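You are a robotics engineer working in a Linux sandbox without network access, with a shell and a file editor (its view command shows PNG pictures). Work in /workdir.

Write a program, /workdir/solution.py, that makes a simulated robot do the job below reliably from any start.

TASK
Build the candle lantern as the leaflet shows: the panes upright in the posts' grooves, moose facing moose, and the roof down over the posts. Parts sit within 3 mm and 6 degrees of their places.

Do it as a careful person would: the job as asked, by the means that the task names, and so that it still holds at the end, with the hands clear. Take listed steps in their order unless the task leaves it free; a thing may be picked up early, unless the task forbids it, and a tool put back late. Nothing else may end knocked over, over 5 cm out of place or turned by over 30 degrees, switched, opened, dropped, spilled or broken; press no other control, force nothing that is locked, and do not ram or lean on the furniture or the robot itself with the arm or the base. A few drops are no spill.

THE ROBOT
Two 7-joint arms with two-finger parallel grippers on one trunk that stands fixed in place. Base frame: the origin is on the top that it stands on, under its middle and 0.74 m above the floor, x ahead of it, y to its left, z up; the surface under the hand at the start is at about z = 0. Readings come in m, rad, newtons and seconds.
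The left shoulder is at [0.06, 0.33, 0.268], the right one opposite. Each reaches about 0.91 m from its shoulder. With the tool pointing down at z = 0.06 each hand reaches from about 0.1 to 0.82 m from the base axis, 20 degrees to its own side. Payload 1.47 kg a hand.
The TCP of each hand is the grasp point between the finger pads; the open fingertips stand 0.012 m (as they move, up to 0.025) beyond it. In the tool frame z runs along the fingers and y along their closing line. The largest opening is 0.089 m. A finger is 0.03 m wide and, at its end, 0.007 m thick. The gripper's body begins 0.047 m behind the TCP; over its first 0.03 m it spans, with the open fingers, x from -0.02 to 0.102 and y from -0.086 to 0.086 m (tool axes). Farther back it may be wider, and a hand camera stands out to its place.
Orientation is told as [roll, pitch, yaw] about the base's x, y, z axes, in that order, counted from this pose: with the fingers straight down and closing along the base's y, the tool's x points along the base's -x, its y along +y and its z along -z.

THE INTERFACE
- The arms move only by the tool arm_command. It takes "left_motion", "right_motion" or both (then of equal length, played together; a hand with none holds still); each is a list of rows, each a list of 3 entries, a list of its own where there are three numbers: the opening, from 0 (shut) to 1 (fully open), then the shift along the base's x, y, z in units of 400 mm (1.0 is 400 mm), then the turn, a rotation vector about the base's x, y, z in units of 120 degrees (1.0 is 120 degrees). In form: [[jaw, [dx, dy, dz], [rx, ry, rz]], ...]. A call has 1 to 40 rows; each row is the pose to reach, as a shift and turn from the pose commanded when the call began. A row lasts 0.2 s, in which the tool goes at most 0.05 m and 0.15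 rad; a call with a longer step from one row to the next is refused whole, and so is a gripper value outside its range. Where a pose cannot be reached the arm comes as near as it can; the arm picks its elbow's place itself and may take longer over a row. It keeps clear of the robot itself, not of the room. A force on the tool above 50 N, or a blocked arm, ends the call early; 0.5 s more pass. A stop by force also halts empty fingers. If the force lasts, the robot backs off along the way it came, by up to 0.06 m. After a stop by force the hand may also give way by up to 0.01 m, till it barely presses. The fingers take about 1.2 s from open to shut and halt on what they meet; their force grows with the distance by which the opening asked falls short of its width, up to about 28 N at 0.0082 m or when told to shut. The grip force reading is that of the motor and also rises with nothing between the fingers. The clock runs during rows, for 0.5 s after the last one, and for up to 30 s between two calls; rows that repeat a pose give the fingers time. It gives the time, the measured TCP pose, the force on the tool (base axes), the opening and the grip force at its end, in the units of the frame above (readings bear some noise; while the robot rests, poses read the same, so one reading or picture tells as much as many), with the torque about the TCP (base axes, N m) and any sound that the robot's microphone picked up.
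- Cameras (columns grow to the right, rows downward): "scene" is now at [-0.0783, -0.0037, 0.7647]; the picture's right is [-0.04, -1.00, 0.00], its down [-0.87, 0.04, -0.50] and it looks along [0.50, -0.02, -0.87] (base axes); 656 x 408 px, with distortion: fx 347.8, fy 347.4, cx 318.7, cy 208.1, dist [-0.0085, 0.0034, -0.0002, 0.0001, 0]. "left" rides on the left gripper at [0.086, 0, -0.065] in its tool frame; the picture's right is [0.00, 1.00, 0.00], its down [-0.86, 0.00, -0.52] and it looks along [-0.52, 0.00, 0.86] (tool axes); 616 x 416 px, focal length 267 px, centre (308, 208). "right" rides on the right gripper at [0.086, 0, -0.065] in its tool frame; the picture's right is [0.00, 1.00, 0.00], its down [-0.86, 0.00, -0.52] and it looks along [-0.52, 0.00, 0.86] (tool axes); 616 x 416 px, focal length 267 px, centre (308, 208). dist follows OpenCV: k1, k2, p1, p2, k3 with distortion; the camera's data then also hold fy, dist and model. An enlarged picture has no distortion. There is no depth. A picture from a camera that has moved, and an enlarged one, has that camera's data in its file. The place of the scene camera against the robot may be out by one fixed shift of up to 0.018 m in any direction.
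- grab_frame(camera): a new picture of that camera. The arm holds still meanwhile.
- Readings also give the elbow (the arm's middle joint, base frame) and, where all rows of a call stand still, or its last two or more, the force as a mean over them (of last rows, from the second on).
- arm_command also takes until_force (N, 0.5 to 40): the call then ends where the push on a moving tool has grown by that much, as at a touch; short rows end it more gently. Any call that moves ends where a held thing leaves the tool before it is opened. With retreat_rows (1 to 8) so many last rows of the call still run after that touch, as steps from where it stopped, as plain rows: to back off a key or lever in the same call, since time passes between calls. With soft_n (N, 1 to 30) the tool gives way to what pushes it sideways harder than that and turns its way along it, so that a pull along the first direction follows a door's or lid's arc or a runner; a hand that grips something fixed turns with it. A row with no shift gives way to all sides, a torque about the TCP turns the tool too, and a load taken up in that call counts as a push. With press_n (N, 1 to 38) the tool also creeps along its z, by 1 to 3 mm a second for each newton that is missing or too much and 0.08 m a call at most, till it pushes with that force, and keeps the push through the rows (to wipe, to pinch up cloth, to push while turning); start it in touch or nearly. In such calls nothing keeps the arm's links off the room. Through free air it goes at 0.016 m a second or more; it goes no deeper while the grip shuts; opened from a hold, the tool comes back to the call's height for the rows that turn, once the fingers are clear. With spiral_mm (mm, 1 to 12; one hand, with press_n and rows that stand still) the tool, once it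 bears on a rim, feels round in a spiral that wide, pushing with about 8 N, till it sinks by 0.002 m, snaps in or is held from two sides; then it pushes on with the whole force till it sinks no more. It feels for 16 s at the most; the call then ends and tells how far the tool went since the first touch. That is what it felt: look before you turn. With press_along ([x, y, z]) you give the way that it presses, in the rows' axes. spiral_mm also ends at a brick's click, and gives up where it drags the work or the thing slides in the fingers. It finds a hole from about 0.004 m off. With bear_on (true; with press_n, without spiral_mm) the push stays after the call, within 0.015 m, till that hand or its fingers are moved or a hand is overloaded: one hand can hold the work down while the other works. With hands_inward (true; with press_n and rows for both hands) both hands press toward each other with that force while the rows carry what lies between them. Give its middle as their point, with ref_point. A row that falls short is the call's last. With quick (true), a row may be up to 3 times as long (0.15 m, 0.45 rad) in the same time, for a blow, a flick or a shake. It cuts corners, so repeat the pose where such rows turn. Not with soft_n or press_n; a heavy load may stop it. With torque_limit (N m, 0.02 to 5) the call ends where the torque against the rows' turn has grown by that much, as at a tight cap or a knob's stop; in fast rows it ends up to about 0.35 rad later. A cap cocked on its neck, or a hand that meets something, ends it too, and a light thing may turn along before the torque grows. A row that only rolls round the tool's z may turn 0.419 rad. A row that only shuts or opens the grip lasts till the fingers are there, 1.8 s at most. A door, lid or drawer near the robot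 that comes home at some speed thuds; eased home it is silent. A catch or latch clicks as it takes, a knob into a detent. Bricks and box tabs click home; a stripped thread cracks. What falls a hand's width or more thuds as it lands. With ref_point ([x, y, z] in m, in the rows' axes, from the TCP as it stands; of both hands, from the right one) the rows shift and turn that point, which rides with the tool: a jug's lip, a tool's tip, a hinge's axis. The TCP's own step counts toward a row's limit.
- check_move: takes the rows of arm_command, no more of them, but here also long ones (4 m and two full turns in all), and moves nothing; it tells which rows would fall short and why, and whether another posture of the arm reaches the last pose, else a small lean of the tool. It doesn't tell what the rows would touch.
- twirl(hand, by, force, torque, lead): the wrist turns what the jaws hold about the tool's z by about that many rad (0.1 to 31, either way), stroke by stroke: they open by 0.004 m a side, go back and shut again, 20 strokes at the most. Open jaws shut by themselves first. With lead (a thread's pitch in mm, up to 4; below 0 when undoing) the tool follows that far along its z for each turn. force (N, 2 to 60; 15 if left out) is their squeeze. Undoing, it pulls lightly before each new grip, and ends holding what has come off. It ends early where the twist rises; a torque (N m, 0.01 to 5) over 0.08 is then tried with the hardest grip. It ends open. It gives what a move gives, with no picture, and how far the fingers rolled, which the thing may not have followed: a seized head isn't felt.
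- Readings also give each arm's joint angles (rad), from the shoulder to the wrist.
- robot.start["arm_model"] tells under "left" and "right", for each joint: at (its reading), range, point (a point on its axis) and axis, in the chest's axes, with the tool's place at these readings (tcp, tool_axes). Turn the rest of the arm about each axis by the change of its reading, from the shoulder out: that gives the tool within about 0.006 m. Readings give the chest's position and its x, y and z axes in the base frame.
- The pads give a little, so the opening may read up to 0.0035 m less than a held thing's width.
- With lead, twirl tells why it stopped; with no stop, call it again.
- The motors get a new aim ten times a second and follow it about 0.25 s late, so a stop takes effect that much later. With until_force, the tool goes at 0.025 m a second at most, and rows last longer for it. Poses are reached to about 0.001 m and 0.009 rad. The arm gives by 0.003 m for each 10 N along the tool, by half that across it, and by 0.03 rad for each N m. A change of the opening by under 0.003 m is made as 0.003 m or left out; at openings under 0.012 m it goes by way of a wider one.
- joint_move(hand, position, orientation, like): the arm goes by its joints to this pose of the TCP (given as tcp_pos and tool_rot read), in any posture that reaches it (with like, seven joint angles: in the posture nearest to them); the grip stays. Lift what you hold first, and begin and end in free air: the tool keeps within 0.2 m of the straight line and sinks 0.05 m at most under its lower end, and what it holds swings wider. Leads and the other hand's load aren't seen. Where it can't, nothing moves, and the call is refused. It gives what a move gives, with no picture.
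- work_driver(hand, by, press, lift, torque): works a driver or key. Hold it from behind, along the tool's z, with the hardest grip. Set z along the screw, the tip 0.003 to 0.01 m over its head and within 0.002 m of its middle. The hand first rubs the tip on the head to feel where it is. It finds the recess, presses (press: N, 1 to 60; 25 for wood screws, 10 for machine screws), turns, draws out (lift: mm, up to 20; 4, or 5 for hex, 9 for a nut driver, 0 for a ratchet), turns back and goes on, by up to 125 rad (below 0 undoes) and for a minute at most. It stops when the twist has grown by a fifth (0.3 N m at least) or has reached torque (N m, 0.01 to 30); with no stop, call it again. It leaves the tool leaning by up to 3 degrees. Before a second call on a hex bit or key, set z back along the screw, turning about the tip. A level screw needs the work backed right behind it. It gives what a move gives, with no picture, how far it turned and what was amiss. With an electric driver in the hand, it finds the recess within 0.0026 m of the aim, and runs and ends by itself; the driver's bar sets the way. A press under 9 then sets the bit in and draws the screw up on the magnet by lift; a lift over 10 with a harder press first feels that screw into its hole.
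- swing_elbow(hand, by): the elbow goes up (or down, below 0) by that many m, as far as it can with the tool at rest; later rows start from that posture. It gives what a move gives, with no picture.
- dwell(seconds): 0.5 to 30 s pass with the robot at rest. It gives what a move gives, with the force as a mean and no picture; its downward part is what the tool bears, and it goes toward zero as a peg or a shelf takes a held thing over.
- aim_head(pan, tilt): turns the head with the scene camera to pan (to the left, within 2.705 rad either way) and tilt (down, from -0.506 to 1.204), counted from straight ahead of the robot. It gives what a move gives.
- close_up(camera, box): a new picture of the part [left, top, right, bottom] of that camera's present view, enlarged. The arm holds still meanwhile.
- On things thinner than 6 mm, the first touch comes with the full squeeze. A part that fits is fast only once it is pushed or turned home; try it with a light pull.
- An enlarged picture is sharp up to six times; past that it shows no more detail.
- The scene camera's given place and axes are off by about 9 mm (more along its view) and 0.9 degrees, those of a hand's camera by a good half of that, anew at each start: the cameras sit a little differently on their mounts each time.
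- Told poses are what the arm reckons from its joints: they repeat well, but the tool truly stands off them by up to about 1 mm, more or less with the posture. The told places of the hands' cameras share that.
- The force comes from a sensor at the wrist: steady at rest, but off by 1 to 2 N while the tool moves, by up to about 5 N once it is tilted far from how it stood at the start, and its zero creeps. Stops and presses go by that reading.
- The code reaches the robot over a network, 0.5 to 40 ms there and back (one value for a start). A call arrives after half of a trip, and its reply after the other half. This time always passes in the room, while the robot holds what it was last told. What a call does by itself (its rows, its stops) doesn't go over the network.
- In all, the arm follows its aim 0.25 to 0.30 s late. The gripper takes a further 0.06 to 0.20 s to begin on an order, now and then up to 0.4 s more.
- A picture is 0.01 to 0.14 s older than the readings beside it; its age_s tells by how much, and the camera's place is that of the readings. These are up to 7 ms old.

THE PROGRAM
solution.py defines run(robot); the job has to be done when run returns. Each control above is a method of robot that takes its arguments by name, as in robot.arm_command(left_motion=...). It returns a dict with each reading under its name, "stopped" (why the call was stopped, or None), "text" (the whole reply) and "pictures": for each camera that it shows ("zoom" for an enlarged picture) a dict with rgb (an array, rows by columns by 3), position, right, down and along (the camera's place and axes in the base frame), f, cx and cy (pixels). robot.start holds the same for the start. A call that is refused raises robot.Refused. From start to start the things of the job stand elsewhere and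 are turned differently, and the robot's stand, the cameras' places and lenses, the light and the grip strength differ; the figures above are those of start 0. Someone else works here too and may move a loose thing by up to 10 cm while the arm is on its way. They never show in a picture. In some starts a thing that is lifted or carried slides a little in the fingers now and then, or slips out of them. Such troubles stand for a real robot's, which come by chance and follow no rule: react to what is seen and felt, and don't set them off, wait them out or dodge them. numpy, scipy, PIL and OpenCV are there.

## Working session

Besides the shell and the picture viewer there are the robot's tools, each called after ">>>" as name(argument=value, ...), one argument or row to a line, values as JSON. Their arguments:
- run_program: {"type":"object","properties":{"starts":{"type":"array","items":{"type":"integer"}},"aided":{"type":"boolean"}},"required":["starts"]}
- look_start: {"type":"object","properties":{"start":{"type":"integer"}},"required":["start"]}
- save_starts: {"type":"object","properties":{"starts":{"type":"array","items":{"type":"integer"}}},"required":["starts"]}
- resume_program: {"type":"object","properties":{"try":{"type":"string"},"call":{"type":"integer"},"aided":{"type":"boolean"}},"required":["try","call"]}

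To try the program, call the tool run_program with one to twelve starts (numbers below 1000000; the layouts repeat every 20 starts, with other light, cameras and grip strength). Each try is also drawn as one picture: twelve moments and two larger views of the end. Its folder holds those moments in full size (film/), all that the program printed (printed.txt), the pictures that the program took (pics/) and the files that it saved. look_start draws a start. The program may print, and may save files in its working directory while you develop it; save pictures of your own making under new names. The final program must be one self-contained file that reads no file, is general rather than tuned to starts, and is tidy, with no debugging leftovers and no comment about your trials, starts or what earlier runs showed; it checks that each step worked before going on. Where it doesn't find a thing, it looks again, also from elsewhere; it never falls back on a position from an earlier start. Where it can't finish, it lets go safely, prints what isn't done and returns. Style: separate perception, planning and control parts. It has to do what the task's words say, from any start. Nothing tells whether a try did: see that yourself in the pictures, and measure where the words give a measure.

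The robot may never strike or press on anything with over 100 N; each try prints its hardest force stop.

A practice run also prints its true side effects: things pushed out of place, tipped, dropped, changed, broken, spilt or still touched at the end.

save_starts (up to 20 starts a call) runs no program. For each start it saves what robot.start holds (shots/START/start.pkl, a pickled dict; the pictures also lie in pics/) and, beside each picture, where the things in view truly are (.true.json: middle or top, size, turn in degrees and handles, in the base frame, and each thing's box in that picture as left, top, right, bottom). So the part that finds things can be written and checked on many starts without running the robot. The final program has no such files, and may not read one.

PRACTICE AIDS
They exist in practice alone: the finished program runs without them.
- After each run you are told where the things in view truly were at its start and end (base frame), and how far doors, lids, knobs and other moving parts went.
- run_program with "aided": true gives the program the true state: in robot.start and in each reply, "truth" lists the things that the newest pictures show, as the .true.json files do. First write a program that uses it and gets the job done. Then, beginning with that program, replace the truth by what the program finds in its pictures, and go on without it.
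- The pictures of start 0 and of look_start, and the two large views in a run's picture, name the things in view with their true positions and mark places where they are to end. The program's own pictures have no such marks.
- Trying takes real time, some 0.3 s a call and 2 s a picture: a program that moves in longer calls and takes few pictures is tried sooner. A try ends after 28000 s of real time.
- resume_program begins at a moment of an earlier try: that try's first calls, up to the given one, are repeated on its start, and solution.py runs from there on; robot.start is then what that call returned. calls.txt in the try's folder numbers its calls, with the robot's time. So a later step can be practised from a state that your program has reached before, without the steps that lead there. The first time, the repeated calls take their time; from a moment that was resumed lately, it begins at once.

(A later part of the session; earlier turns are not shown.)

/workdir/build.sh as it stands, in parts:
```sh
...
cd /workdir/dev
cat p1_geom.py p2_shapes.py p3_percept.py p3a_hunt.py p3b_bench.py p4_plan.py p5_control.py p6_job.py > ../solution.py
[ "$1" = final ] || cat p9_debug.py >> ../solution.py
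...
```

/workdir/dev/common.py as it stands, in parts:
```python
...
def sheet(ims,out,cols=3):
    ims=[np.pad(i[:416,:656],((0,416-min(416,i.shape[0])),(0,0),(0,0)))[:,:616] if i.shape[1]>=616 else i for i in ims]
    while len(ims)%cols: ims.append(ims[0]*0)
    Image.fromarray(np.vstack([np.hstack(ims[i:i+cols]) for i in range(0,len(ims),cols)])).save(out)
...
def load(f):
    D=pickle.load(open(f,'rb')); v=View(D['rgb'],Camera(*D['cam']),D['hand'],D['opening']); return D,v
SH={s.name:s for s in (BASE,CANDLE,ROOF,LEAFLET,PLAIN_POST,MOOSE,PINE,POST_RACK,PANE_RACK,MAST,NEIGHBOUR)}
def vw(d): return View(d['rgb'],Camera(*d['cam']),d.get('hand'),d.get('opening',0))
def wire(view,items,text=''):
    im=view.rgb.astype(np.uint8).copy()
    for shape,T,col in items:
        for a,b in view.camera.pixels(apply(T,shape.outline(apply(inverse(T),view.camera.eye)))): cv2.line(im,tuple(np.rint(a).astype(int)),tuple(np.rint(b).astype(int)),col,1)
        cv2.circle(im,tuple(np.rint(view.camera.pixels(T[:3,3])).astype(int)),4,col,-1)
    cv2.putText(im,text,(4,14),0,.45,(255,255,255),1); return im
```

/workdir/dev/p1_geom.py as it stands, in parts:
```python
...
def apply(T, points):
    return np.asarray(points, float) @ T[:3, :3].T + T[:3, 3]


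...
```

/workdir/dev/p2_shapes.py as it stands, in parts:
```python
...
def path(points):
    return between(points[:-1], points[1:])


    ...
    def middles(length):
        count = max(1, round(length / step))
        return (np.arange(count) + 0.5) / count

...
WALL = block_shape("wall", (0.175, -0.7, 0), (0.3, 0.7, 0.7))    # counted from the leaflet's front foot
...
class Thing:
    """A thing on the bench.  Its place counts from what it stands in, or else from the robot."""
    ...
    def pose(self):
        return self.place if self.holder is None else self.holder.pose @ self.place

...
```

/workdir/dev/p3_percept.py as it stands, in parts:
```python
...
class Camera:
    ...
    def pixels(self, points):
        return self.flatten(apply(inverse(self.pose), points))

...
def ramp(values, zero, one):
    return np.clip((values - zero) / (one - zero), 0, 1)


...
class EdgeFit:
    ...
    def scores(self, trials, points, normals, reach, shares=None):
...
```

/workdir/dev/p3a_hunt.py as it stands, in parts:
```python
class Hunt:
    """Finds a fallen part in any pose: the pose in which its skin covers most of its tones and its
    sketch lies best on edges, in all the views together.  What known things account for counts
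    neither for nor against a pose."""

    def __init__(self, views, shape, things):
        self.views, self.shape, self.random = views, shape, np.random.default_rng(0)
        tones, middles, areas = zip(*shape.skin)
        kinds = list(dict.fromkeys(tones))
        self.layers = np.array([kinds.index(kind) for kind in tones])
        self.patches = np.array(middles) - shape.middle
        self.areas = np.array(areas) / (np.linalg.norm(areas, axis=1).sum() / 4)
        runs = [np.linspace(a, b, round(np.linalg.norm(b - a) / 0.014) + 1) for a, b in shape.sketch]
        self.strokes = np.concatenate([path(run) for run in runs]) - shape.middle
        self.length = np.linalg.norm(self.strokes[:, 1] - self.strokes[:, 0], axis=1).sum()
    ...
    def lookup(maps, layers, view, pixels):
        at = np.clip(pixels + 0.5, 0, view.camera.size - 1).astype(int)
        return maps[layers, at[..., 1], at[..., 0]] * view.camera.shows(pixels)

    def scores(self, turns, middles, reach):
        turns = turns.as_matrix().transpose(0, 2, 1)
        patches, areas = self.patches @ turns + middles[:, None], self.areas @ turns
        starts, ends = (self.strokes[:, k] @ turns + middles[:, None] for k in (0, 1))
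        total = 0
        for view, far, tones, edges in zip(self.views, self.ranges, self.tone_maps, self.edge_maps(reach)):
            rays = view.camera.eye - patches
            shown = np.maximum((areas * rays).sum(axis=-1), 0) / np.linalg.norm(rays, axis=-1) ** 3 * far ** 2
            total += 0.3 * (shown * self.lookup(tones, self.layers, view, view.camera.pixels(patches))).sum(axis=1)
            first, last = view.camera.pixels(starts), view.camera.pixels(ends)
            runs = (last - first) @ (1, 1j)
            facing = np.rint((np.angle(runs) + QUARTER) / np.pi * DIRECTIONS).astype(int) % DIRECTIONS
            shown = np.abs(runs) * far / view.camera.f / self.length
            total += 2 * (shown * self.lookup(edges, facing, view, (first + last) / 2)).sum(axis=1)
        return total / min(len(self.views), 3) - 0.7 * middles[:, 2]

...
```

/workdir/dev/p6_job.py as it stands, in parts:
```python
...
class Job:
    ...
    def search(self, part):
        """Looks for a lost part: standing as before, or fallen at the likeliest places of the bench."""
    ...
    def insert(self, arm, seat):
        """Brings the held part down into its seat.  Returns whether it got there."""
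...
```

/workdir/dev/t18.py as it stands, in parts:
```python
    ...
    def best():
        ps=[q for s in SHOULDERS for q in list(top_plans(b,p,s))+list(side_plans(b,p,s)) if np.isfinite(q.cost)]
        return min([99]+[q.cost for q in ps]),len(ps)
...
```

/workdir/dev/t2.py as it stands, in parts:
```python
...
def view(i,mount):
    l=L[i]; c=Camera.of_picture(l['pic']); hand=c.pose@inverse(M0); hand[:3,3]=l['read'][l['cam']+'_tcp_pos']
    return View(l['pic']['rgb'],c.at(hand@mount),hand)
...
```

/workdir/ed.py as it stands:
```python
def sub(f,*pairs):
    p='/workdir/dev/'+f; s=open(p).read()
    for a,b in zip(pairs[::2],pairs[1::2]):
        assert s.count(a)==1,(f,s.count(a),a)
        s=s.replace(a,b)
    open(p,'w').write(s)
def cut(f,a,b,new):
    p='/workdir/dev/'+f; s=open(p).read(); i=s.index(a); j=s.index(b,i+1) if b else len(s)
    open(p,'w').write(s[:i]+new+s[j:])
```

```bash
cd /workdir && for a in "7 1" "7 2" "7 3" "8 1" "9 2"; do set -- $a; echo "== $1 $2"; ./ctx 026_start$1 'SETBACK.*slipped' 30 0 $2 | grep -vE "check|INSPECT|plan " | tail -17 | cut -c1-150; done
```

```text
== 7 1
c234 fit v46 roof s0.47 n123 [78. -140.4 0. ] y112.1  d [-5.7 -0.5 0. ] [0. 0. 121.]
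c234 fit v46 roof s0.50 n101 [18.5 -128.8 0. ] y64.8  d [7.3 6.6 0. ] [0. 0. -66.]
c234 FETCH 
c234 TAKE 
c237 l 22 [338.8 -95.5 194.4] [0.002, 0.007, 1.569] F [0.0, 0.3, 0.4] w 0.04 e0.54 
c238 fit v47 post s0.86 n140 [339.7 -65.2 10.6] y-179.9 r[-1000. -1.] d [0.1 0.4 0.2] [3. 1. -1.]
c238 fit v47 post s0.73 n144 [339.7 73.6 6.1] y-179.8 r[998. 2.] d [-0.2 -0.2 -10.1] [63. -3. 29.]
c241 l 9 [339.1 -5.6 80.5] [0.002, 0.005, 1.569] F [0.2, 0.0, 0.5] w 0.04 e0.55 
c241 TRUTH side grooved post [340. -1. 10.] tilt 90 yaw 180.0 | err [-0.4 0.28 0.38] lean 90
c242 l 10 g4 [339.5 -5.4 31.5] [0.002, 0.007, 1.569] F [-0.2, 0.3, 0.3] w 0.04 e0.53 
c243 l 12 g3 [339.7 -5.5 24. ] [0.0, 0.007, 1.569] F [-0.1, 0.1, 0.4] w 0.04 e0.53 TOUCH row 9
c244 l 1 [339.5 -5.2 25.4] [0.0, 0.007, 1.569] F [-0.2, 0.2, 0.5] w 0.04 e0.53 
c245 l 2 [339.5 -5.2 25.5] [0.0, 0.007, 1.569] F [-0.6, 0.3, 0.6] w 0.0199 e0.53 
c246 l 5 [339.6 -5.2 50.1] [0.0, 0.007, 1.569] F [0.0, 0.2, -0.1] w 0.0199 e0.54 
c247 l 12 [339.9 -5.3 221.6] [0.0, 0.007, 1.569] F [-0.1, 0.1, 0.3] w 0.0 e0.56 STOP stopped in row 12 (left hand): the held thing left the tool; the 
c247 TEXT heard: thud
c247 SETBACK the post slipped out of the fingers
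== 7 2
c466 TAKE 
c469 r 21 [460. -405.6 195.4] [0.002, -0.003, 1.576] F [0.3, -0.1, -0.2] w 0.0244 e0.56 
c470 fit v81 pine pane s0.97 n201 [458.9 -373.1 -1.2] y0.1 r[-1000. -2.] d [-1.2 2.5 2.9] [5. 0. -6.]
c473 r 10 [458.5 -323.4 67.5] [0.001, -0.005, 1.573] F [0.3, 0.3, -0.1] w 0.0888 e0.56 
c473 TRUTH side pine pane [460. -318. 2.] tilt 90 yaw 0.0 | err [-1.23 0.86 -2.9 ] lean 90
c474 r 10 g4 [458.6 -322.7 18.3] [0.001, -0.005, 1.573] F [0.2, 0.1, -0.2] w 0.0888 e0.54 
c475 r 14 g3 [458.6 -322.6 12.2] [0.0, -0.004, 1.573] F [-0.1, 0.3, 0.2] w 0.0888 e0.54 TOUCH row 10
c476 r 1 [458.6 -322.9 15.5] [0.0, -0.005, 1.573] F [0.2, 0.3, -0.1] w 0.0888 e0.54 
c477 r 2 [458.7 -322.9 16. ] [0.0, -0.004, 1.571] F [0.1, 0.1, 1.1] w 0.0809 e0.54 
c478 r 5 [458.7 -323. 40.4] [0.0, -0.004, 1.573] F [0.1, 0.4, -0.7] w 0.0809 e0.55 
c479 r 13 [458.7 -323.1 224.8] [0.001, -0.004, 1.573] F [0.5, 0.3, -0.4] w 0.0809 e0.56 
c480 TRUE in hand pine pane [5.04 -0.33 -13.82] tilt 90 yaw -90
c480 fit v82 pine pane s0.99 n214 [458.3 -373.4 209.6] y0.0 r[-1000. -1.] d [-0.4 -1.8 -0.1] [-4. -0. -2.]
c480 HAND_OVER right
c482 r 21 [239.8 -540.6 400. ] [-0.002, -0.004, -2.194] F [-0.3, 0.7, -0.5] w 0.0809 e0.47 
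c483 joint_move stopped (right hand): the held thing left the tool; the commanded pose is now the measured one
c483 SETBACK the pine pane slipped out of the fingers
== 7 3
c501 TAKE 
c504 l 8 [365.3 158.3 195.4] [0.002, 0.002, 2.719] F [-0.9, -0.4, 0.5] w 0.0244 e0.55 
c505 fit v86 pine pane s0.99 n182 [336.7 171.4 -0.8] y-114.0 r[-406. -914.] d [0.2 -3.3 1.2] [1. 2. 1.]
c508 l 9 [327.8 175. 67.8] [0.0, -0.012, 2.722] F [-0.8, -0.1, 0.2] w 0.0888 e0.56 
c508 TRUTH side pine pane [288. 194. 2.] tilt 90 yaw -114.0 | err [-2.44 0.11 -2.36] lean 90
c509 l 10 g4 [327.2 174.9 18.5] [0.0, -0.012, 2.722] F [-0.5, -0.1, 0.5] w 0.0888 e0.56 
c510 l 14 g3 [327.9 175.2 12.5] [0.0, -0.011, 2.722] F [-0.5, 0.6, 1.9] w 0.0888 e0.56 TOUCH row 9
c511 l 1 [327.7 175.1 15.5] [0.0, -0.011, 2.722] F [-0.8, 0.0, 0.1] w 0.0888 e0.56 
c512 l 2 [328. 174.9 16. ] [0.0, -0.009, 2.723] F [-1.6, 0.1, 4.0] w 0.0804 e0.56 
c513 l 5 [327.8 175.3 40.5] [0.0, -0.009, 2.723] F [-0.3, -0.3, -0.1] w 0.0804 e0.56 
c514 l 13 [327.6 175.4 224.8] [0.0, -0.011, 2.723] F [-0.4, -0.2, 0.0] w 0.0804 e0.53 
c515 TRUE in hand pine pane [44.46 -0.49 -18.29] tilt 94 yaw 90
c515 fit v87 pine pane s0.91 n197 [336.6 172.1 209.1] y66.3 r[-401. -914.] d [0.3 2.8 -0.3] [-71. -6. 7.]
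c515 HAND_OVER left
c517 l 12 [239.5 540.8 400.3] [-0.003, 0.007, 2.197] F [-0.3, 0.1, 0.0] w 0.0689 e0.52 STOP stopped in row 12 (left hand): the held thing left the too
c517 TEXT heard: thud
c517 SETBACK the pine pane slipped out of the fingers
== 8 1
c522 r 15 [239.9 -540.2 400.4] [-0.001, 0.002, -2.201] F [0.3, 0.1, -0.5] w 0.0889 e0.37 
c525 l 23 [376.5 -54.1 195.3] [-0.007, 0.005, -2.056] F [-0.1, 0.4, 0.4] w 0.0241 e0.55 
c526 fit v97 pine pane s0.89 n146 [339.9 -126. 24.8] y-86.9 r[-54. 999.] d [0.8 1.1 -0. ] [-6. -16. 6.]
c529 l 40 [388.9 -123.8 93.8] [-0.002, 0.002, 0.057] F [0.1, 0.4, 0.4] w 0.0889 e0.40 
c529 TRUTH side pine pane [395. -123. 26.] tilt 90 yaw -87.0 | err [0.8 -0.01 -1.09] lean 90
c530 l 10 g4 [389.6 -124. 45. ] [-0.003, 0.0, 0.057] F [-0.1, 0.4, 0.4] w 0.0889 e0.38 
c531 l 14 g3 [390. -123.6 36.4] [-0.002, 0.0, 0.057] F [-0.6, 0.4, 0.7] w 0.0889 e0.37 TOUCH row 12
c532 l 1 [390. -123.2 39.4] [-0.003, 0.0, 0.057] F [-0.1, 0.3, 0.4] w 0.0889 e0.38 
c533 l 2 [390. -123.2 39.8] [0.0, 0.0, 0.057] F [-0.3, 0.8, 1.4] w 0.0803 e0.38 
c534 l 5 [390.1 -124. 64.5] [-0.003, 0.002, 0.057] F [-0.3, 0.2, 0.1] w 0.0803 e0.39 
c535 l 11 [389.5 -123.2 225. ] [-0.003, 0.0, 0.057] F [-0.2, 0.2, 0.0] w 0.0803 e0.44 
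c536 TRUE in hand pine pane [5.5 -0.07 -14. ] tilt 90 yaw -90
c536 fit v98 pine pane s0.96 n204 [340. -125.8 209.3] y93.1 r[-54. 999.] d [0.1 -0.6 0.6] [-2. -4. 1.]
c536 HAND_OVER left
c538 l 22 [239. 540. 399.8] [0.0, 0.002, 2.196] F [0.0, -0.2, 1.0] w 0.067 e0.38 STOP stopped in row 22 (left hand): the held thing left the tool; the
c538 TEXT heard: thud
c538 SETBACK the pine pane slipped out of the fingers
== 9 2sed: invalid option -- '3'
Usage: sed [OPTION]... {script-only-if-no-other-script} [input-file]...

  -n, --quiet, --silent
                 suppress automatic printing of pattern space
      --debug
                 annotate program execution
  -e script, --expression=script
                 add the script to the commands to be executed
  -f script-file, --file=script-file
                 add the contents of script-file to the commands to be executed
  --follow-symlinks
                 follow symlinks when processing in place
  -i[SUFFIX], --in-place[=SUFFIX]
                 edit files in place (makes backup if SUFFIX supplied)
  -l N, --line-length=N
                 specify the desired line-wrap length for the 'l' command
  --posix
                 disable all GNU extensions.
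  -E, -r, --regexp-extended
                 use extended regular expressions in the script
                 (for portability use POSIX -E).
  -s, --separate
                 consider files as separate rather than as a single,
                 continuous long stream.
      --sandbox
                 operate in sandbox mode (disable e/r/w commands).
  -u, --unbuffered
                 load minimal amounts of data from the input files and flush
                 the output buffers more often
  -z, --null-data
                 separate lines by NUL characters
      --help     display this help and exit
      --version  output version information and exit

If no -e, --expression, -f, or --file option is given, then the first
non-option argument is taken as the sed script to interpret.  All
remaining arguments are names of input files; if no input files are
specified, then the standard input is read.

GNU sed home page: <https://www.gnu.org/software/sed/>.
General help using GNU software: <https://www.gnu.org/gethelp/>.
```

```bash
cd /workdir && ./ctx 026_start9 'SETBACK.*pane slipped' 24 0 1 | grep -vE "check|INSPECT" | tail -18 | cut -c1-150; ./ctx 026_start9 'SETBACK no way' 14 0 1 | cut -c1-190; for s in 1 2 3 5 6 7 8 9; do echo == $s; grep -E "TRUE in hand .* pane|HAND_OVER|LAY_DOWN|slipped|INJECTED|PUSH_CLEAR" runs/026_start$s/log.txt | grep -B1 -A1 -E "HAND_OVER|LAY_DOWN|slipped|PUSH" | grep -vE "^--" | sed -E 's/ +/ /g' | cut -c1-100; done; grep -n "ripper_force" -r runs/026_start8/calls.txt | head -2
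```

```text
c399 r 5 [393.3 295.9 290.2] [-3.11, -1.379, -2.599] F [-0.2, -0.5, 0.5] w 0.0804 e0.50 
c399 TAKE 
c400 plan 0.46 left [399.5 299.8 351.2] y123.3 r[-1. 2.] [387.8 98.9 132. ] y142.6 
c402 l 10 [477.4 318. 413.1] [-0.002, -0.001, 2.672] F [-0.1, 0.0, 0.3] w 0.0244 e0.57 
c403 TRUE in hand pine pane [5.28 -1.07 -8.47] tilt 0 yaw -88
c403 fit v72 pine pane s0.93 n99 [399. 298.8 239.9] y123.2 r[-5. -1.] d [-0.3 0.7 -1.3] [-1. 5. -1.]
c404 plan 0.47 left [398.9 299.4 349.9] y123.2 r[-5. -1.] [387.8 98.9 132. ] y142.6 
c406 l 7 [399. 299.1 404.7] [0.004, 0.0, 2.152] F [-0.2, 0.2, 0.0] w 0.0244 e0.56 
c406 PICK_BY_TOP left 
c407 l 11 g6 [398.9 299.3 349.7] [0.004, 0.0, 2.152] F [-0.5, 0.2, 0.1] w 0.0244 e0.55 
c408 TRUE in hand pine pane [5.28 -1.07 -8.47] tilt 0 yaw -88
c408 fit v73 pine pane s0.84 n119 [399.8 298.9 239.8] y123.2 r[-19. -12.] d [0.5 -0.6 -0. ] [-1. 17. -0.]
c409 l 2 [399.3 299.7 349.7] [0.002, 0.0, 2.152] F [0.2, 0.3, -0.1] w 0.0028 e0.55 
c410 r 2 [393. 297. 290.6] [-3.112, -1.377, -2.597] F [-0.4, -0.7, 1.0] w 0.0888 e0.50 
c411 r 6 [347.5 267.4 279.6] [-3.109, -1.377, -2.599] F [-0.4, -0.6, 1.0] w 0.0888 e0.52 
c413 l 9 [336.3 394.2 369.1] [-0.002, 0.007, 2.115] F [-0.4, 0.0, -0.4] w 0.0 e0.53 STOP stopped in row 4 (left hand): the held thing left the tool; t
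c413 TEXT heard: thud, thud
c413 SETBACK the pine pane slipped out of the fingers
c418 fit v74 roof s0.43 n114 [194.9 -180.4 0. ] y-2.4  d [-2.4 -3.7 0. ] [0. 0. 141.]
c418 FETCH 
c418 SEARCH pine pane
c419 INSPECT right pine pane 
c421 r 32 [480. -194.8 195.2] [0.007, 0.0, -2.751] F [-0.1, -0.5, 1.0] w 0.0888 e0.56 
c422 fit v75 pane s0.00 n0 [393.6 -191.8 6. ] y76.6  d [0. 0. 0.] [0. 0. 0.]
c422 hunt 1 s1.13 [470.27 228.07 10.06] lean 89
c422 INSPECT left patch of the bench 
c424 l 16 [499.6 220.6 194.7] [-0.002, 0.001, 2.899] F [-0.5, 0.0, 0.1] w 0.0888 e0.56 
c427 l 9 [479. 198.4 195.6] [-0.003, 0.002, 1.852] F [-0.3, 0.1, 0.0] w 0.0888 e0.56 
c428 hunt 3 s1.48 [476.03 229.64 3.05] lean 90
c428 searched False True [476.03 229.64 3.05] lean 90
c428 TRUTH search pine pane [476. 230. 2.] tilt 90 yaw -5.0 | err [0.03 -0.36 1.05] lean 90
c428 TAKE 
c428 SETBACK no way to reach the pine pane
== 1
 193 c101 LAY_DOWN left 
 245 c121 HAND_OVER left
 445 c199 HAND_OVER left
 650 c299 TRUE in hand moose pane [ -1.33 -1.06 -43.6 ] tilt 0 yaw -180
== 2
 153 c83 HAND_OVER left
 432 c211 HAND_OVER right
 657 c352 TRUE in hand moose pane [ 0.61 -0.23 -43.9 ] tilt 0 yaw -180
 812 c418 TRUE in hand moose pane [ 2.06 0.07 -7.52] tilt 104 yaw 89
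 812 c418 LAY_DOWN right 
 880 c441 TRUE in hand moose pane [ 6.13 -0.43 -14.49] tilt 90 yaw -90
 880 c441 HAND_OVER right
 904 c449 TRUE in hand moose pane [ 6.2 -0.44 -14.54] tilt 0 yaw 102
== 3
 166 c143 HAND_OVER left
 510 c310 TRUE in hand moose pane [ 0. -0.31 -44.2 ] tilt 0 yaw -180
 796 c411 TRUE in hand moose pane [-35.3 -0.37 -23.52] tilt 90 yaw 91
 796 c411 LAY_DOWN right 
 861 c431 TRUE in hand moose pane [ 3.9 0.02 -14.43] tilt 90 yaw -90
 861 c431 HAND_OVER right
 888 c439 TRUE in hand moose pane [ 4.12 -0.14 -14.64] tilt 0 yaw 130
== 5
 180 c197 HAND_OVER left
 456 c323 HAND_OVER left
 621 c401 TRUE in hand moose pane [ 0.6 -0.49 -42.8 ] tilt 0 yaw 180
 784 c477 TRUE in hand moose pane [-47.3 -0.33 -15.01] tilt 90 yaw 90
 785 c477 LAY_DOWN left 
 853 c500 TRUE in hand moose pane [ 25.67 -0.57 -14.33] tilt 90 yaw -90
 854 c500 HAND_OVER left
 878 c508 TRUE in hand moose pane [ 25.34 -0.44 -13.93] tilt 0 yaw -128
== 6
 147 c77 HAND_OVER left
 459 c228 LAY_DOWN left 
 524 c251 HAND_OVER left
 628 c299 TRUE in hand moose pane [ 0.31 0.04 -43.7 ] tilt 0 yaw 0
 875 c407 TRUE in hand moose pane [ 36.48 0.42 -11.77] tilt 90 yaw -89
 876 c407 HAND_OVER right
 898 c415 TRUE in hand moose pane [ 37.47 1.51 -12.21] tilt 0 yaw 86
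== 7
 143 c77 HAND_OVER right
 443 c225 LAY_DOWN left 
 507 c247 SETBACK the post slipped out of the fingers
 570 c277 HAND_OVER left
 673 c325 TRUE in hand moose pane [ 0.31 -0.38 -43.6 ] tilt 0 yaw 180
1016 c457 TRUE in hand pine pane [ -6.41 0.14 -14.72] tilt 90 yaw 90
1017 c457 LAY_DOWN right 
1062 c480 TRUE in hand pine pane [ 5.04 -0.33 -13.82] tilt 90 yaw -90
1063 c480 HAND_OVER right
1074 c483 SETBACK the pine pane slipped out of the fingers
1128 c515 TRUE in hand pine pane [ 44.46 -0.49 -18.29] tilt 94 yaw 90
1129 c515 HAND_OVER left
1134 c517 SETBACK the pine pane slipped out of the fingers
== 8
 155 c83 HAND_OVER right
 492 c253 LAY_DOWN left 
 558 c276 HAND_OVER left
 792 c398 TRUE in hand moose pane [ -0.14 0.18 -47.2 ] tilt 0 yaw 180
1141 c536 TRUE in hand pine pane [ 5.5 -0.07 -14. ] tilt 90 yaw -90
1141 c536 HAND_OVER left
1149 c538 SETBACK the pine pane slipped out of the fingers
== 9
 356 c202 HAND_OVER left
 480 c250 TRUE in hand moose pane [ -0.5 0.9 -49.3] tilt 0 yaw 0
 878 c395 TRUE in hand pine pane [ 5.25 -0.3 -8.45] tilt 104 yaw 89
 879 c395 HAND_OVER right
 899 c403 TRUE in hand pine pane [ 5.28 -1.07 -8.47] tilt 0 yaw -88
 907 c408 TRUE in hand pine pane [ 5.28 -1.07 -8.47] tilt 0 yaw -88
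 919 c413 SETBACK the pine pane slipped out of the fingers
```

```bash
cd /workdir && python3 - <<'E'
import re,glob,numpy as np
for d in sorted(glob.glob('runs/0[12][0-9]_start*')):
    if int(d[5:8])<14: continue
    try: L=open(d+'/log.txt').read().split('\n')
    except: continue
    out=[];name=None;n=0;seen=False
    for l in L:
        if ' FIT ' in l: seen=False; n+=1
        m=re.search(r'fit v\d+ (post|candle|roof|pane end) ',l)
        if m: name=m.group(1)
        m=re.search(r'grip \[ *(\S+) +(\S+) +(\S+?) *\]',l)
        if m and 'MEASURE' not in l and name:
            x,y,z=map(float,m.groups()); r=np.hypot(x,z)
            nom={'post':112,'candle':52,'roof':66,'pane end':100}
            dev=min(abs(r-v) for v in ([nom[name]] if name!='post' else [112,100]))
            if dev>2.2 and not seen: out.append('%s%.0f'%(name[:2],dev)); seen=True
    s=sum('SETBACK' in l and 'slipped' in l for l in L)
    if out or s: print(d[5:],n,out,'slips',s)
E
ls -d runs/0[12][0-9]_start* | awk -F'[/_]' '$2>=14' | wc -l
```

```text
014_start21 0 ['pa13'] slips 0
014_start23 0 ['ca3'] slips 0
014_start25 0 ['po2'] slips 0
014_start26 0 [] slips 1
014_start27 0 ['po9'] slips 1
017_start25 10 ['po6'] slips 0
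017_start29 10 ['po3'] slips 0
017_start40 10 ['po2'] slips 0
017_start43 10 ['po3', 'po5', 'ro20'] slips 0
017_start46 10 ['po5', 'po4'] slips 0
017_start48 10 ['ca2', 'po4', 'ro4'] slips 0
017_start9 10 ['po14', 'po24'] slips 0
019_start42 10 ['po17', 'po4'] slips 0
019_start44 10 ['po3'] slips 0
019_start45 10 ['po3', 'po5', 'pa11'] slips 0
019_start49 1 [] slips 1
019_start61 10 ['ro3'] slips 0
019_start62 10 ['pa14'] slips 0
019_start67 10 ['po6', 'pa10', 'ro4'] slips 0
021_start80 10 ['po3', 'pa12'] slips 1
021_start81 10 ['po5'] slips 0
021_start82 10 ['po3', 'po7', 'po4'] slips 0
021_start83 10 ['po13', 'pa11'] slips 0
021_start85 10 ['po5'] slips 0
021_start87 10 ['po5'] slips 0
024_start2 7 ['ca10'] slips 0
024_start3 8 ['ca15', 'po3'] slips 0
024_start4 8 ['ca10', 'po11'] slips 0
025_start0 10 ['ca11', 'po10', 'po3', 'po3'] slips 0
025_start2 4 ['ca10'] slips 0
025_start4 10 ['ca11', 'po10', 'po4', 'po5'] slips 0
025_start5 4 ['ca11'] slips 0
026_start1 10 ['ca10', 'po10', 'po3'] slips 0
026_start2 10 ['ca10', 'po10', 'pa10'] slips 0
026_start3 11 ['ca11', 'po4'] slips 0
026_start5 10 ['ca11', 'po10', 'po2'] slips 0
026_start6 10 ['ca10', 'po10', 'po2'] slips 0
026_start7 8 ['ca10', 'po10', 'po5'] slips 3
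026_start8 8 ['ca11', 'po11', 'po4'] slips 1
026_start9 8 ['po12', 'po5', 'po5'] slips 1
86
```

```bash
cd /workdir && ./ctx 026_start8 'SETBACK the post is not' 12 0 1 | cut -c1-160; echo; ./ctx 026_start8 'SETBACK the post is not' 8 0 2 | cut -c1-160; echo == 6; ./ctx 026_start6 'SETBACK the moose' 9 0 1 | cut -c1-160; echo;  ./ctx 026_start6 'SETBACK the moose' 12 0 2 | cut -c1-160; echo == 5; ./ctx 026_start5 'SETBACK the pine' 9 0 1 | cut -c1-160; echo == 3;  ./ctx 026_start3 'SETBACK the base' 6 14 1 | cut -c1-160
```

```text
c145 hunt 3 s0.55 [257.71 256. 76.38] lean 27
c145 searched False True [257.71 256. 76.38] lean 27
c145 TRUTH search grooved post [258. 256. 77.] tilt 26 yaw -4.0 | err [-0.29 0. -0.62] lean 27
c145 TAKE 
c146 plan 8.18 left [231.7 258. 127.6] y176.9 r[-17. -119.] [334.2 124.2 130. ] y154.7 r[146. 310.]
c146 INSPECT left post 
c148 l 6 [316.8 252.2 197.9] [-0.002, -0.002, 3.089] F [0.3, 0.3, 0.3] w 0.04 e0.52 
c149 fit v31 post s1.00 n118 [286.6 254.5 18.5] y-4.7 r[-25. -451.] d [-0.3 0.1 -0.2] [9. 1. -29.]
c149 fit v31 post s0.82 n123 [223.5 257.5 147.8] y0.3 r[19. 367.] d [-4.2 0.4 -15. ] [13. -93. -51.]
c151 l 9 [299.9 227. 197.8] [-0.005, 0.001, 2.042] F [0.4, 0.4, 0.1] w 0.04 e0.50 
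c152 fit v32 post s0.96 n76 [286.1 254.6 18.1] y-1.6 r[-18. -439.] d [-0. -0.2 -0.3] [16. 15. 18.]
c152 fit v32 post s0.97 n76 [226.9 256.8 140.1] y-2.6 r[17. 438.] d [0.3 0.5 -6.3] [17. -16. -3.]
c152 SETBACK the post is not where it was seen

c169 plan 10.22 left [232.1 259.4 122.4] y162.1 r[75. -144.] [334.2 124.2 130. ] y154.7 r[146. 310.]
c169 INSPECT left post 
c171 l 9 [316.7 245.9 195. ] [0.005, -0.002, 2.831] F [0.5, -0.3, -0.1] w 0.04 e0.52 
c172 fit v36 post s0.97 n102 [287.1 254.2 17.1] y-4.8 r[-33. -472.] d [-0.2 -1.2 3.1] [4. -14. 243.]
c172 fit v36 post s0.89 n117 [220.5 258.7 142.5] y-3.8 r[31. 468.] d [-0. 1.4 -16.2] [5. 9. -260.]
c174 l 9 [294.2 225.5 195. ] [-0.002, 0.0, 1.78] F [0.6, 0.1, 0.1] w 0.04 e0.50 
c175 fit v37 post s0.86 n64 [285.5 257.3 19.4] y-35.3 r[-28. -448.] d [0.4 1.8 6. ] [0. 15. -242.]
c175 fit v37 post s0.85 n63 [224.2 261.1 141.8] y-33.6 r[8. 431.] d [-1. -2.5 -14. ] [11. -40. 221.]
c175 SETBACK the post is not where it was seen
== 6
c348 searched False True [342.46 -169.22 79.02] lean 36
c348 TRUTH search moose pane [375. -178. 26.] tilt 90 yaw -110.0 | err [-32.54 8.78 53.02] lean 36
c348 TAKE 
c349 plan 7.25 right [370.7 -183.9 122.6] y-98.9 r[272. 523.] [423.2 30.2 132. ] y-116.0 
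c349 INSPECT right moose pane 
c351 r 17 [317.7 -124.2 195.6] [0.002, 0.002, -1.726] F [0.2, 0.0, 0.0] w 0.0235 e0.53 
c352 fit v64 moose pane s0.44 n141 [318.3 -154.6 35.9] y81.6 r[351. 453.] d [-4. 0.5 4.3] [-67. -81. 62.]
c354 r 9 [341.4 -143.8 194.9] [0.0, -0.004, -2.777] F [-0.2, 0.3, -0.2] w 0.0235 e0.54 
c355 fit v65 moose pane s0.42 n227 [312. -154.1 41.9] y77.5 r[380. 550.] d [-4.9 2.2 5.5] [57. -115. 10.]
c355 SETBACK the moose pane is not where it was seen

c367 r 17 [397.2 -163.8 194.7] [-0.002, -0.005, -2.683] F [0.1, 0.3, -0.1] w 0.0884 e0.54 
c370 r 9 [395.1 -193.9 194.6] [-0.002, 0.002, 2.555] F [-0.4, 0.4, 0.0] w 0.0884 e0.55 
c371 hunt 3 s0.80 [343.39 -169.8 79.34] lean 37
c371 searched False True [343.39 -169.8 79.34] lean 37
c371 TRUTH search moose pane [375. -178. 26.] tilt 90 yaw -110.0 | err [-31.61 8.2 53.34] lean 37
c371 TAKE 
c372 plan 7.29 right [372.9 -182.7 122.7] y-99.0 r[239. 547.] [423.2 30.2 132. ] y-116.0 
c372 INSPECT right moose pane 
c374 r 17 [317. -127.1 194.9] [0.002, 0.004, -1.729] F [0.1, 0.0, 0.4] w 0.0241 e0.51 
c375 fit v69 moose pane s0.46 n147 [317.1 -160.3 33.9] y-100.0 r[282. 483.] d [5.9 0.2 2.7] [68. 47. 10.]
c377 r 9 [340.8 -145.4 195.1] [0.0, 0.0, -2.777] F [-0.4, 0.2, -0.3] w 0.0241 e0.53 
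c378 fit v70 moose pane s0.45 n224 [310.5 -162.7 40.3] y-97.5 r[224. 593.] d [4.5 -2. 4.9] [-54. -15. 19.]
c378 SETBACK the moose pane is not where it was seen
== 5
c584 plan 1.65 right [388.7 -256.9 106. ] y90.6  [395.7 94.8 122. ] y-178.6 
c584 INSPECT right pine pane 
c586 r 7 [463.6 -282.4 195. ] [0.002, 0.0, 2.108] F [0.7, 0.1, -0.2] w 0.0241 e0.55 
c587 fit v76 pane s0.79 n66 [390.5 -258.5 6. ] y90.6 r[-1. 60.] d [-1.6 -2.3 0. ] [60. -0. 0.]
c588 plan 1.65 right [391. -258.5 106. ] y90.6  [395.7 94.8 122. ] y-178.6 
c590 r 8 [391.4 -258.3 160.5] [0.003, 0.0, 1.587] F [0.4, 0.0, -0.2] w 0.0241 e0.54 
c590 PICK_BY_TOP right 
c591 r 11 g6 [391. -258.6 105.4] [0.003, 0.0, 1.58] F [0.6, -0.1, -0.3] w 0.0241 e0.56 
c592 fit v77 pine pane s0.48 n132 [391.7 -258.5 5.9] y91.3 r[-1. 60.] d [-0. -1.2 -0. ] [-0. -0. 12.]
c592 SETBACK the pine pane is not between the fingers
== 3
c578 FIT right
c579 plan 1.50 right [369.8 71.1 191.4] y-0.4 r[-2. -340.]
c579 INSERT right 
c581 r 28 [405. 71.4 243. ] [0.0, -0.347, -0.009] F [0.1, 0.4, -1.4] w 0.0376 e0.56 
c582 TRUE in hand copper roof [-17.12 -0.46 -26.77] tilt 13 yaw 90
c582 fit v84 lantern s0.54 n46 [371.4 72.8 0. ] y-2.9  d [1.1 1.7 0. ] [0. 0. -41.]
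c582 SETBACK the base is not where it was seen
c582 TAKE_STOCK
c584 r 21 [239.9 -540.2 400.8] [0.0, -0.003, -2.202] F [0.1, 0.3, -1.5] w 0.0376 e0.52 
c585 TRUE in hand copper roof [-16.7 0.36 -27.75] tilt 32 yaw 90
c585 fit v85 base s0.88 n263 [370.4 71.2 0. ] y-0.7  d [-1.9 1.1 0. ] [0. 0. -2.]
c585 STOW right
c587 r 17 [200.4 -305.5 110.9] [-0.002, -0.344, -2.492] F [0.1, 0.0, -1.3] w 0.0376 e0.50 
c588 r 17 g5 [200.7 -305.1 66.7] [-0.003, -0.345, -2.492] F [0.3, -0.1, -1.4] w 0.0376 e0.53 TOUCH row 17
c588 LET_GO right 
c589 r 2 [201.1 -305. 66.7] [-0.003, -0.345, -2.492] F [0.2, -0.1, 0.4] w 0.0605 e0.53 
c590 r 4 [200.7 -304.9 106.5] [-0.004, -0.344, -2.492] F [0.1, -0.2, 0.3] w 0.0605 e0.51 
c590 FETCH 
c590 TAKE 
c591 check right hand would fall short: (row 3: joint 2, 4 at its end (1 is at the shoulder); short by 0.007 m and 0.0 rad; another posture of the arm reaches t
c592 check right hand would fall short: (row 3: joint 2, 4 at its end (1 is at the shoulder); short by 0.007 m and 0.0 rad; another posture of the arm reaches t
```

```bash
cd /workdir && ls runs/026_start6/hunt*; cat > dev/t22.py <<'E'
exec(open('dev/common.py').read())
SH['wall']=WALL
def ld(f):
    D=pickle.load(open(f,'rb')); return D,[vw(d) for d in D['views']],SH[D['name']],[Thing(SH[n],T) for n,T in D['known'] if n in SH and n!='mast']
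if __name__=='__main__':
    fs=sorted(glob.glob('runs/026_start6/hunt*')); ims=[]
    true=pickle.load(open([f for f in fs if int(f[-7:-4])>380][1],'rb'))['pose']
    for f in ('runs/026_start6/hunt348.pkl','runs/026_start6/hunt371.pkl'):
        D,views,shape,things=ld(f); H=Hunt(views,shape,things)
        for T in (D['pose'],true): print(H.scores(Rotation.from_matrix(T[None,:3,:3]),apply(T,shape.middle)[None],.001))
        for k in range(4):
            H.random=np.random.default_rng(k); t0=time.time(); s,T=H.best(); print(k,round(s,2),apply(T,shape.middle),round(time.time()-t0,1))
        ims+=[wire(v,[(shape,D['pose'],(255,0,0)),(shape,true,(0,255,255))]) for v in views[1:]]
    sheet(ims,'m1.png',2)
E
python3 dev/t22.py
```

```text
runs/026_start6/hunt057.pkl
runs/026_start6/hunt063.pkl
runs/026_start6/hunt208.pkl
runs/026_start6/hunt214.pkl
runs/026_start6/hunt342.pkl
runs/026_start6/hunt348.pkl
runs/026_start6/hunt365.pkl
runs/026_start6/hunt371.pkl
runs/026_start6/hunt388.pkl
runs/026_start6/hunt394.pkl
[0.819]
[0.667]
0 0.82 [ 0.342 -0.169  0.079] 4.8
1 0.81 [ 0.343 -0.171  0.08 ] 4.6
2 0.81 [ 0.344 -0.169  0.081] 4.6
3 0.81 [ 0.342 -0.169  0.08 ] 4.5
[0.795]
[0.64]
0 0.8 [ 0.343 -0.17   0.079] 4.4
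1 0.78 [ 0.343 -0.17   0.081] 4.3
2 0.79 [ 0.343 -0.169  0.08 ] 4.4
3 0.79 [ 0.343 -0.17   0.081] 4.4
```

View /workdir/m1.png

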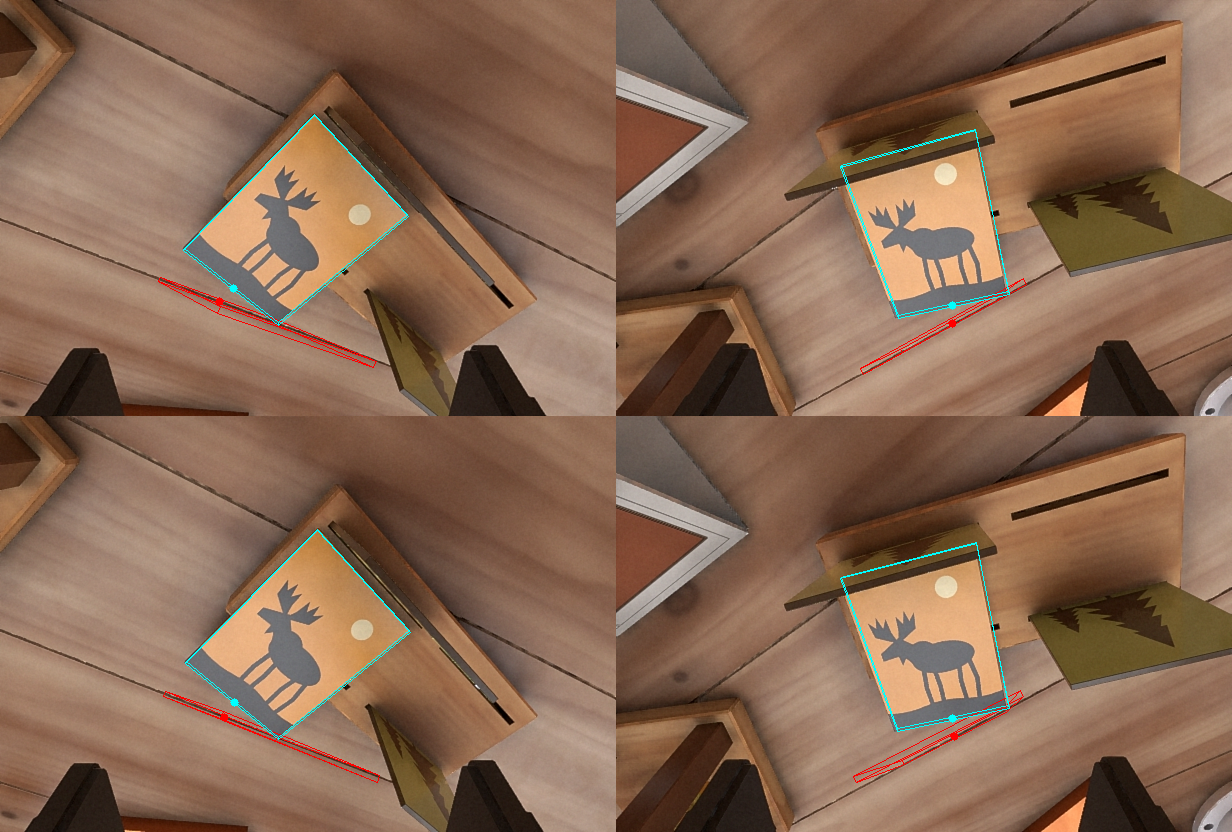

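```bash
cd /workdir && cat dev/t11.py | head -30; python3 - <<'E'
import sys; sys.path.insert(0,'/workdir')
from ed import *
sub('p3a_hunt.py','''            shown = np.maximum((areas * rays).sum(axis=-1), 0) / np.linalg.norm(rays, axis=-1) ** 3 * far ** 2
            total += 0.3 * (shown * self.lookup(tones, self.layers, view, view.camera.pixels(patches))).sum(axis=1)
''','''            shown = np.maximum((areas * rays).sum(axis=-1), 0) / np.linalg.norm(rays, axis=-1) ** 3 * far ** 2
            total += self.TONES * (shown * self.lookup(tones, self.layers, view, view.camera.pixels(patches))).sum(axis=1)
            apart = ramp(shown.sum(axis=1, keepdims=True), -0.2, 0.6)    # seen edge-on, the strokes run together
''','''            shown = np.abs(runs) * far / view.camera.f / self.length
            total += 2 * (shown''','''            shown = apart * np.abs(runs) * far / view.camera.f / self.length
            total += self.EDGES * (shown''','- 0.7 * middles[:, 2]','- self.HEIGHT * middles[:, 2]',
'''neither for nor against a pose."""
''','''neither for nor against a pose."""

    TONES, EDGES, HEIGHT = 0.3, 2.0, 0.7    # the weights in a pose's score
''')
E
python3 dev/t22.py; time python3 dev/t11.py 2>&1 | tail -12
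```

```text
exec(open('dev/common.py').read())
from multiprocessing import Pool
def one(f):
    D=pickle.load(open(f,'rb')); views=[vw(d) for d in D['views']]; shape=SH[D['name']]; t=D['truth']
    if not t or (t['tilt']<5 and shape is not CANDLE): return None
    things=[Thing(SH[n],T) for n,T in D['known'] if n in SH and n!='mast']
    out=f[14:-4].replace('drop','')+' '+shape.name[:5]; res=[]
    for vs in (views[:1],views):
        t0=time.time(); s,T=Hunt(vs,shape,things).best(); d=(apply(T,shape.middle)-t['centre'])*1e3; l=np.degrees(lean_of(T))
        out+=' | s%.2f d%.0f'%(s,np.linalg.norm(d))+(' tilt %.0f/%.0f'%(l,t['tilt']) if len(vs)>1 else ''); res.append(np.linalg.norm(d))
    return shape.name,out,res[0]<60,res[1]<6 and min(abs(l-t['tilt']),abs(180-l-t['tilt']))<7,s,time.time()-t0
if __name__=='__main__':
    R=sorted(r for r in Pool(2).map(one,sorted(glob.glob('runs/02[23]*/drop*.pkl'))) if r)
    for r in R:
        if not r[3]: print(r[1])
    print('scene ok',sum(r[2] for r in R),'all ok',sum(r[3] for r in R),'of',len(R),'t%.1f'%np.mean([r[5] for r in R]),'scores',np.sort([r[4] for r in R if r[3]]).round(2))
[0.46]
[0.667]
0 0.73 [ 0.374 -0.178  0.024] 4.9
1 0.73 [ 0.374 -0.178  0.024] 4.6
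2 0.73 [ 0.373 -0.178  0.025] 4.6
3 0.73 [ 0.373 -0.178  0.025] 4.9
[0.454]
[0.64]
0 0.71 [ 0.374 -0.178  0.025] 4.5
1 0.7 [ 0.374 -0.178  0.024] 4.7
2 0.7 [ 0.374 -0.178  0.025] 4.7
3 0.7 [ 0.374 -0.178  0.025] 4.8
24/5 moose | s1.05 d11 | s0.83 d21 tilt 123/36
26/5 moose | s0.58 d4 | s0.59 d12 tilt 50/36
20/0 post | s0.53 d663 | s0.22 d13 tilt 28/26
23/1 post | s0.76 d17 | s0.53 d11 tilt 104/117
26/2 post | s0.73 d93 | s0.69 d15 tilt 90/90
26/3 post | s0.81 d22 | s0.77 d17 tilt 94/100
29/0 post | s0.81 d15 | s0.81 d18 tilt 88/100
29/1 post | s0.93 d53 | s0.82 d18 tilt 98/100
scene ok 39 all ok 42 of 50 t3.9 scores [0.5  0.52 0.59 0.61 0.65 0.65 0.66 0.67 0.67 0.71 0.72 0.73 0.73 0.74 0.74 0.75 0.75 0.75 0.75 0.75 0.77 0.78 0.79 0.79 0.86 0.86 0.87 0.9  0.91 0.91 0.94 0.95 0.96 0.98 0.98 1.15 1.17 1.27 1.29
 1.33 1.36 1.5 ]
real	2m25.669s
user	4m34.319s
sys	0m0.866s
```

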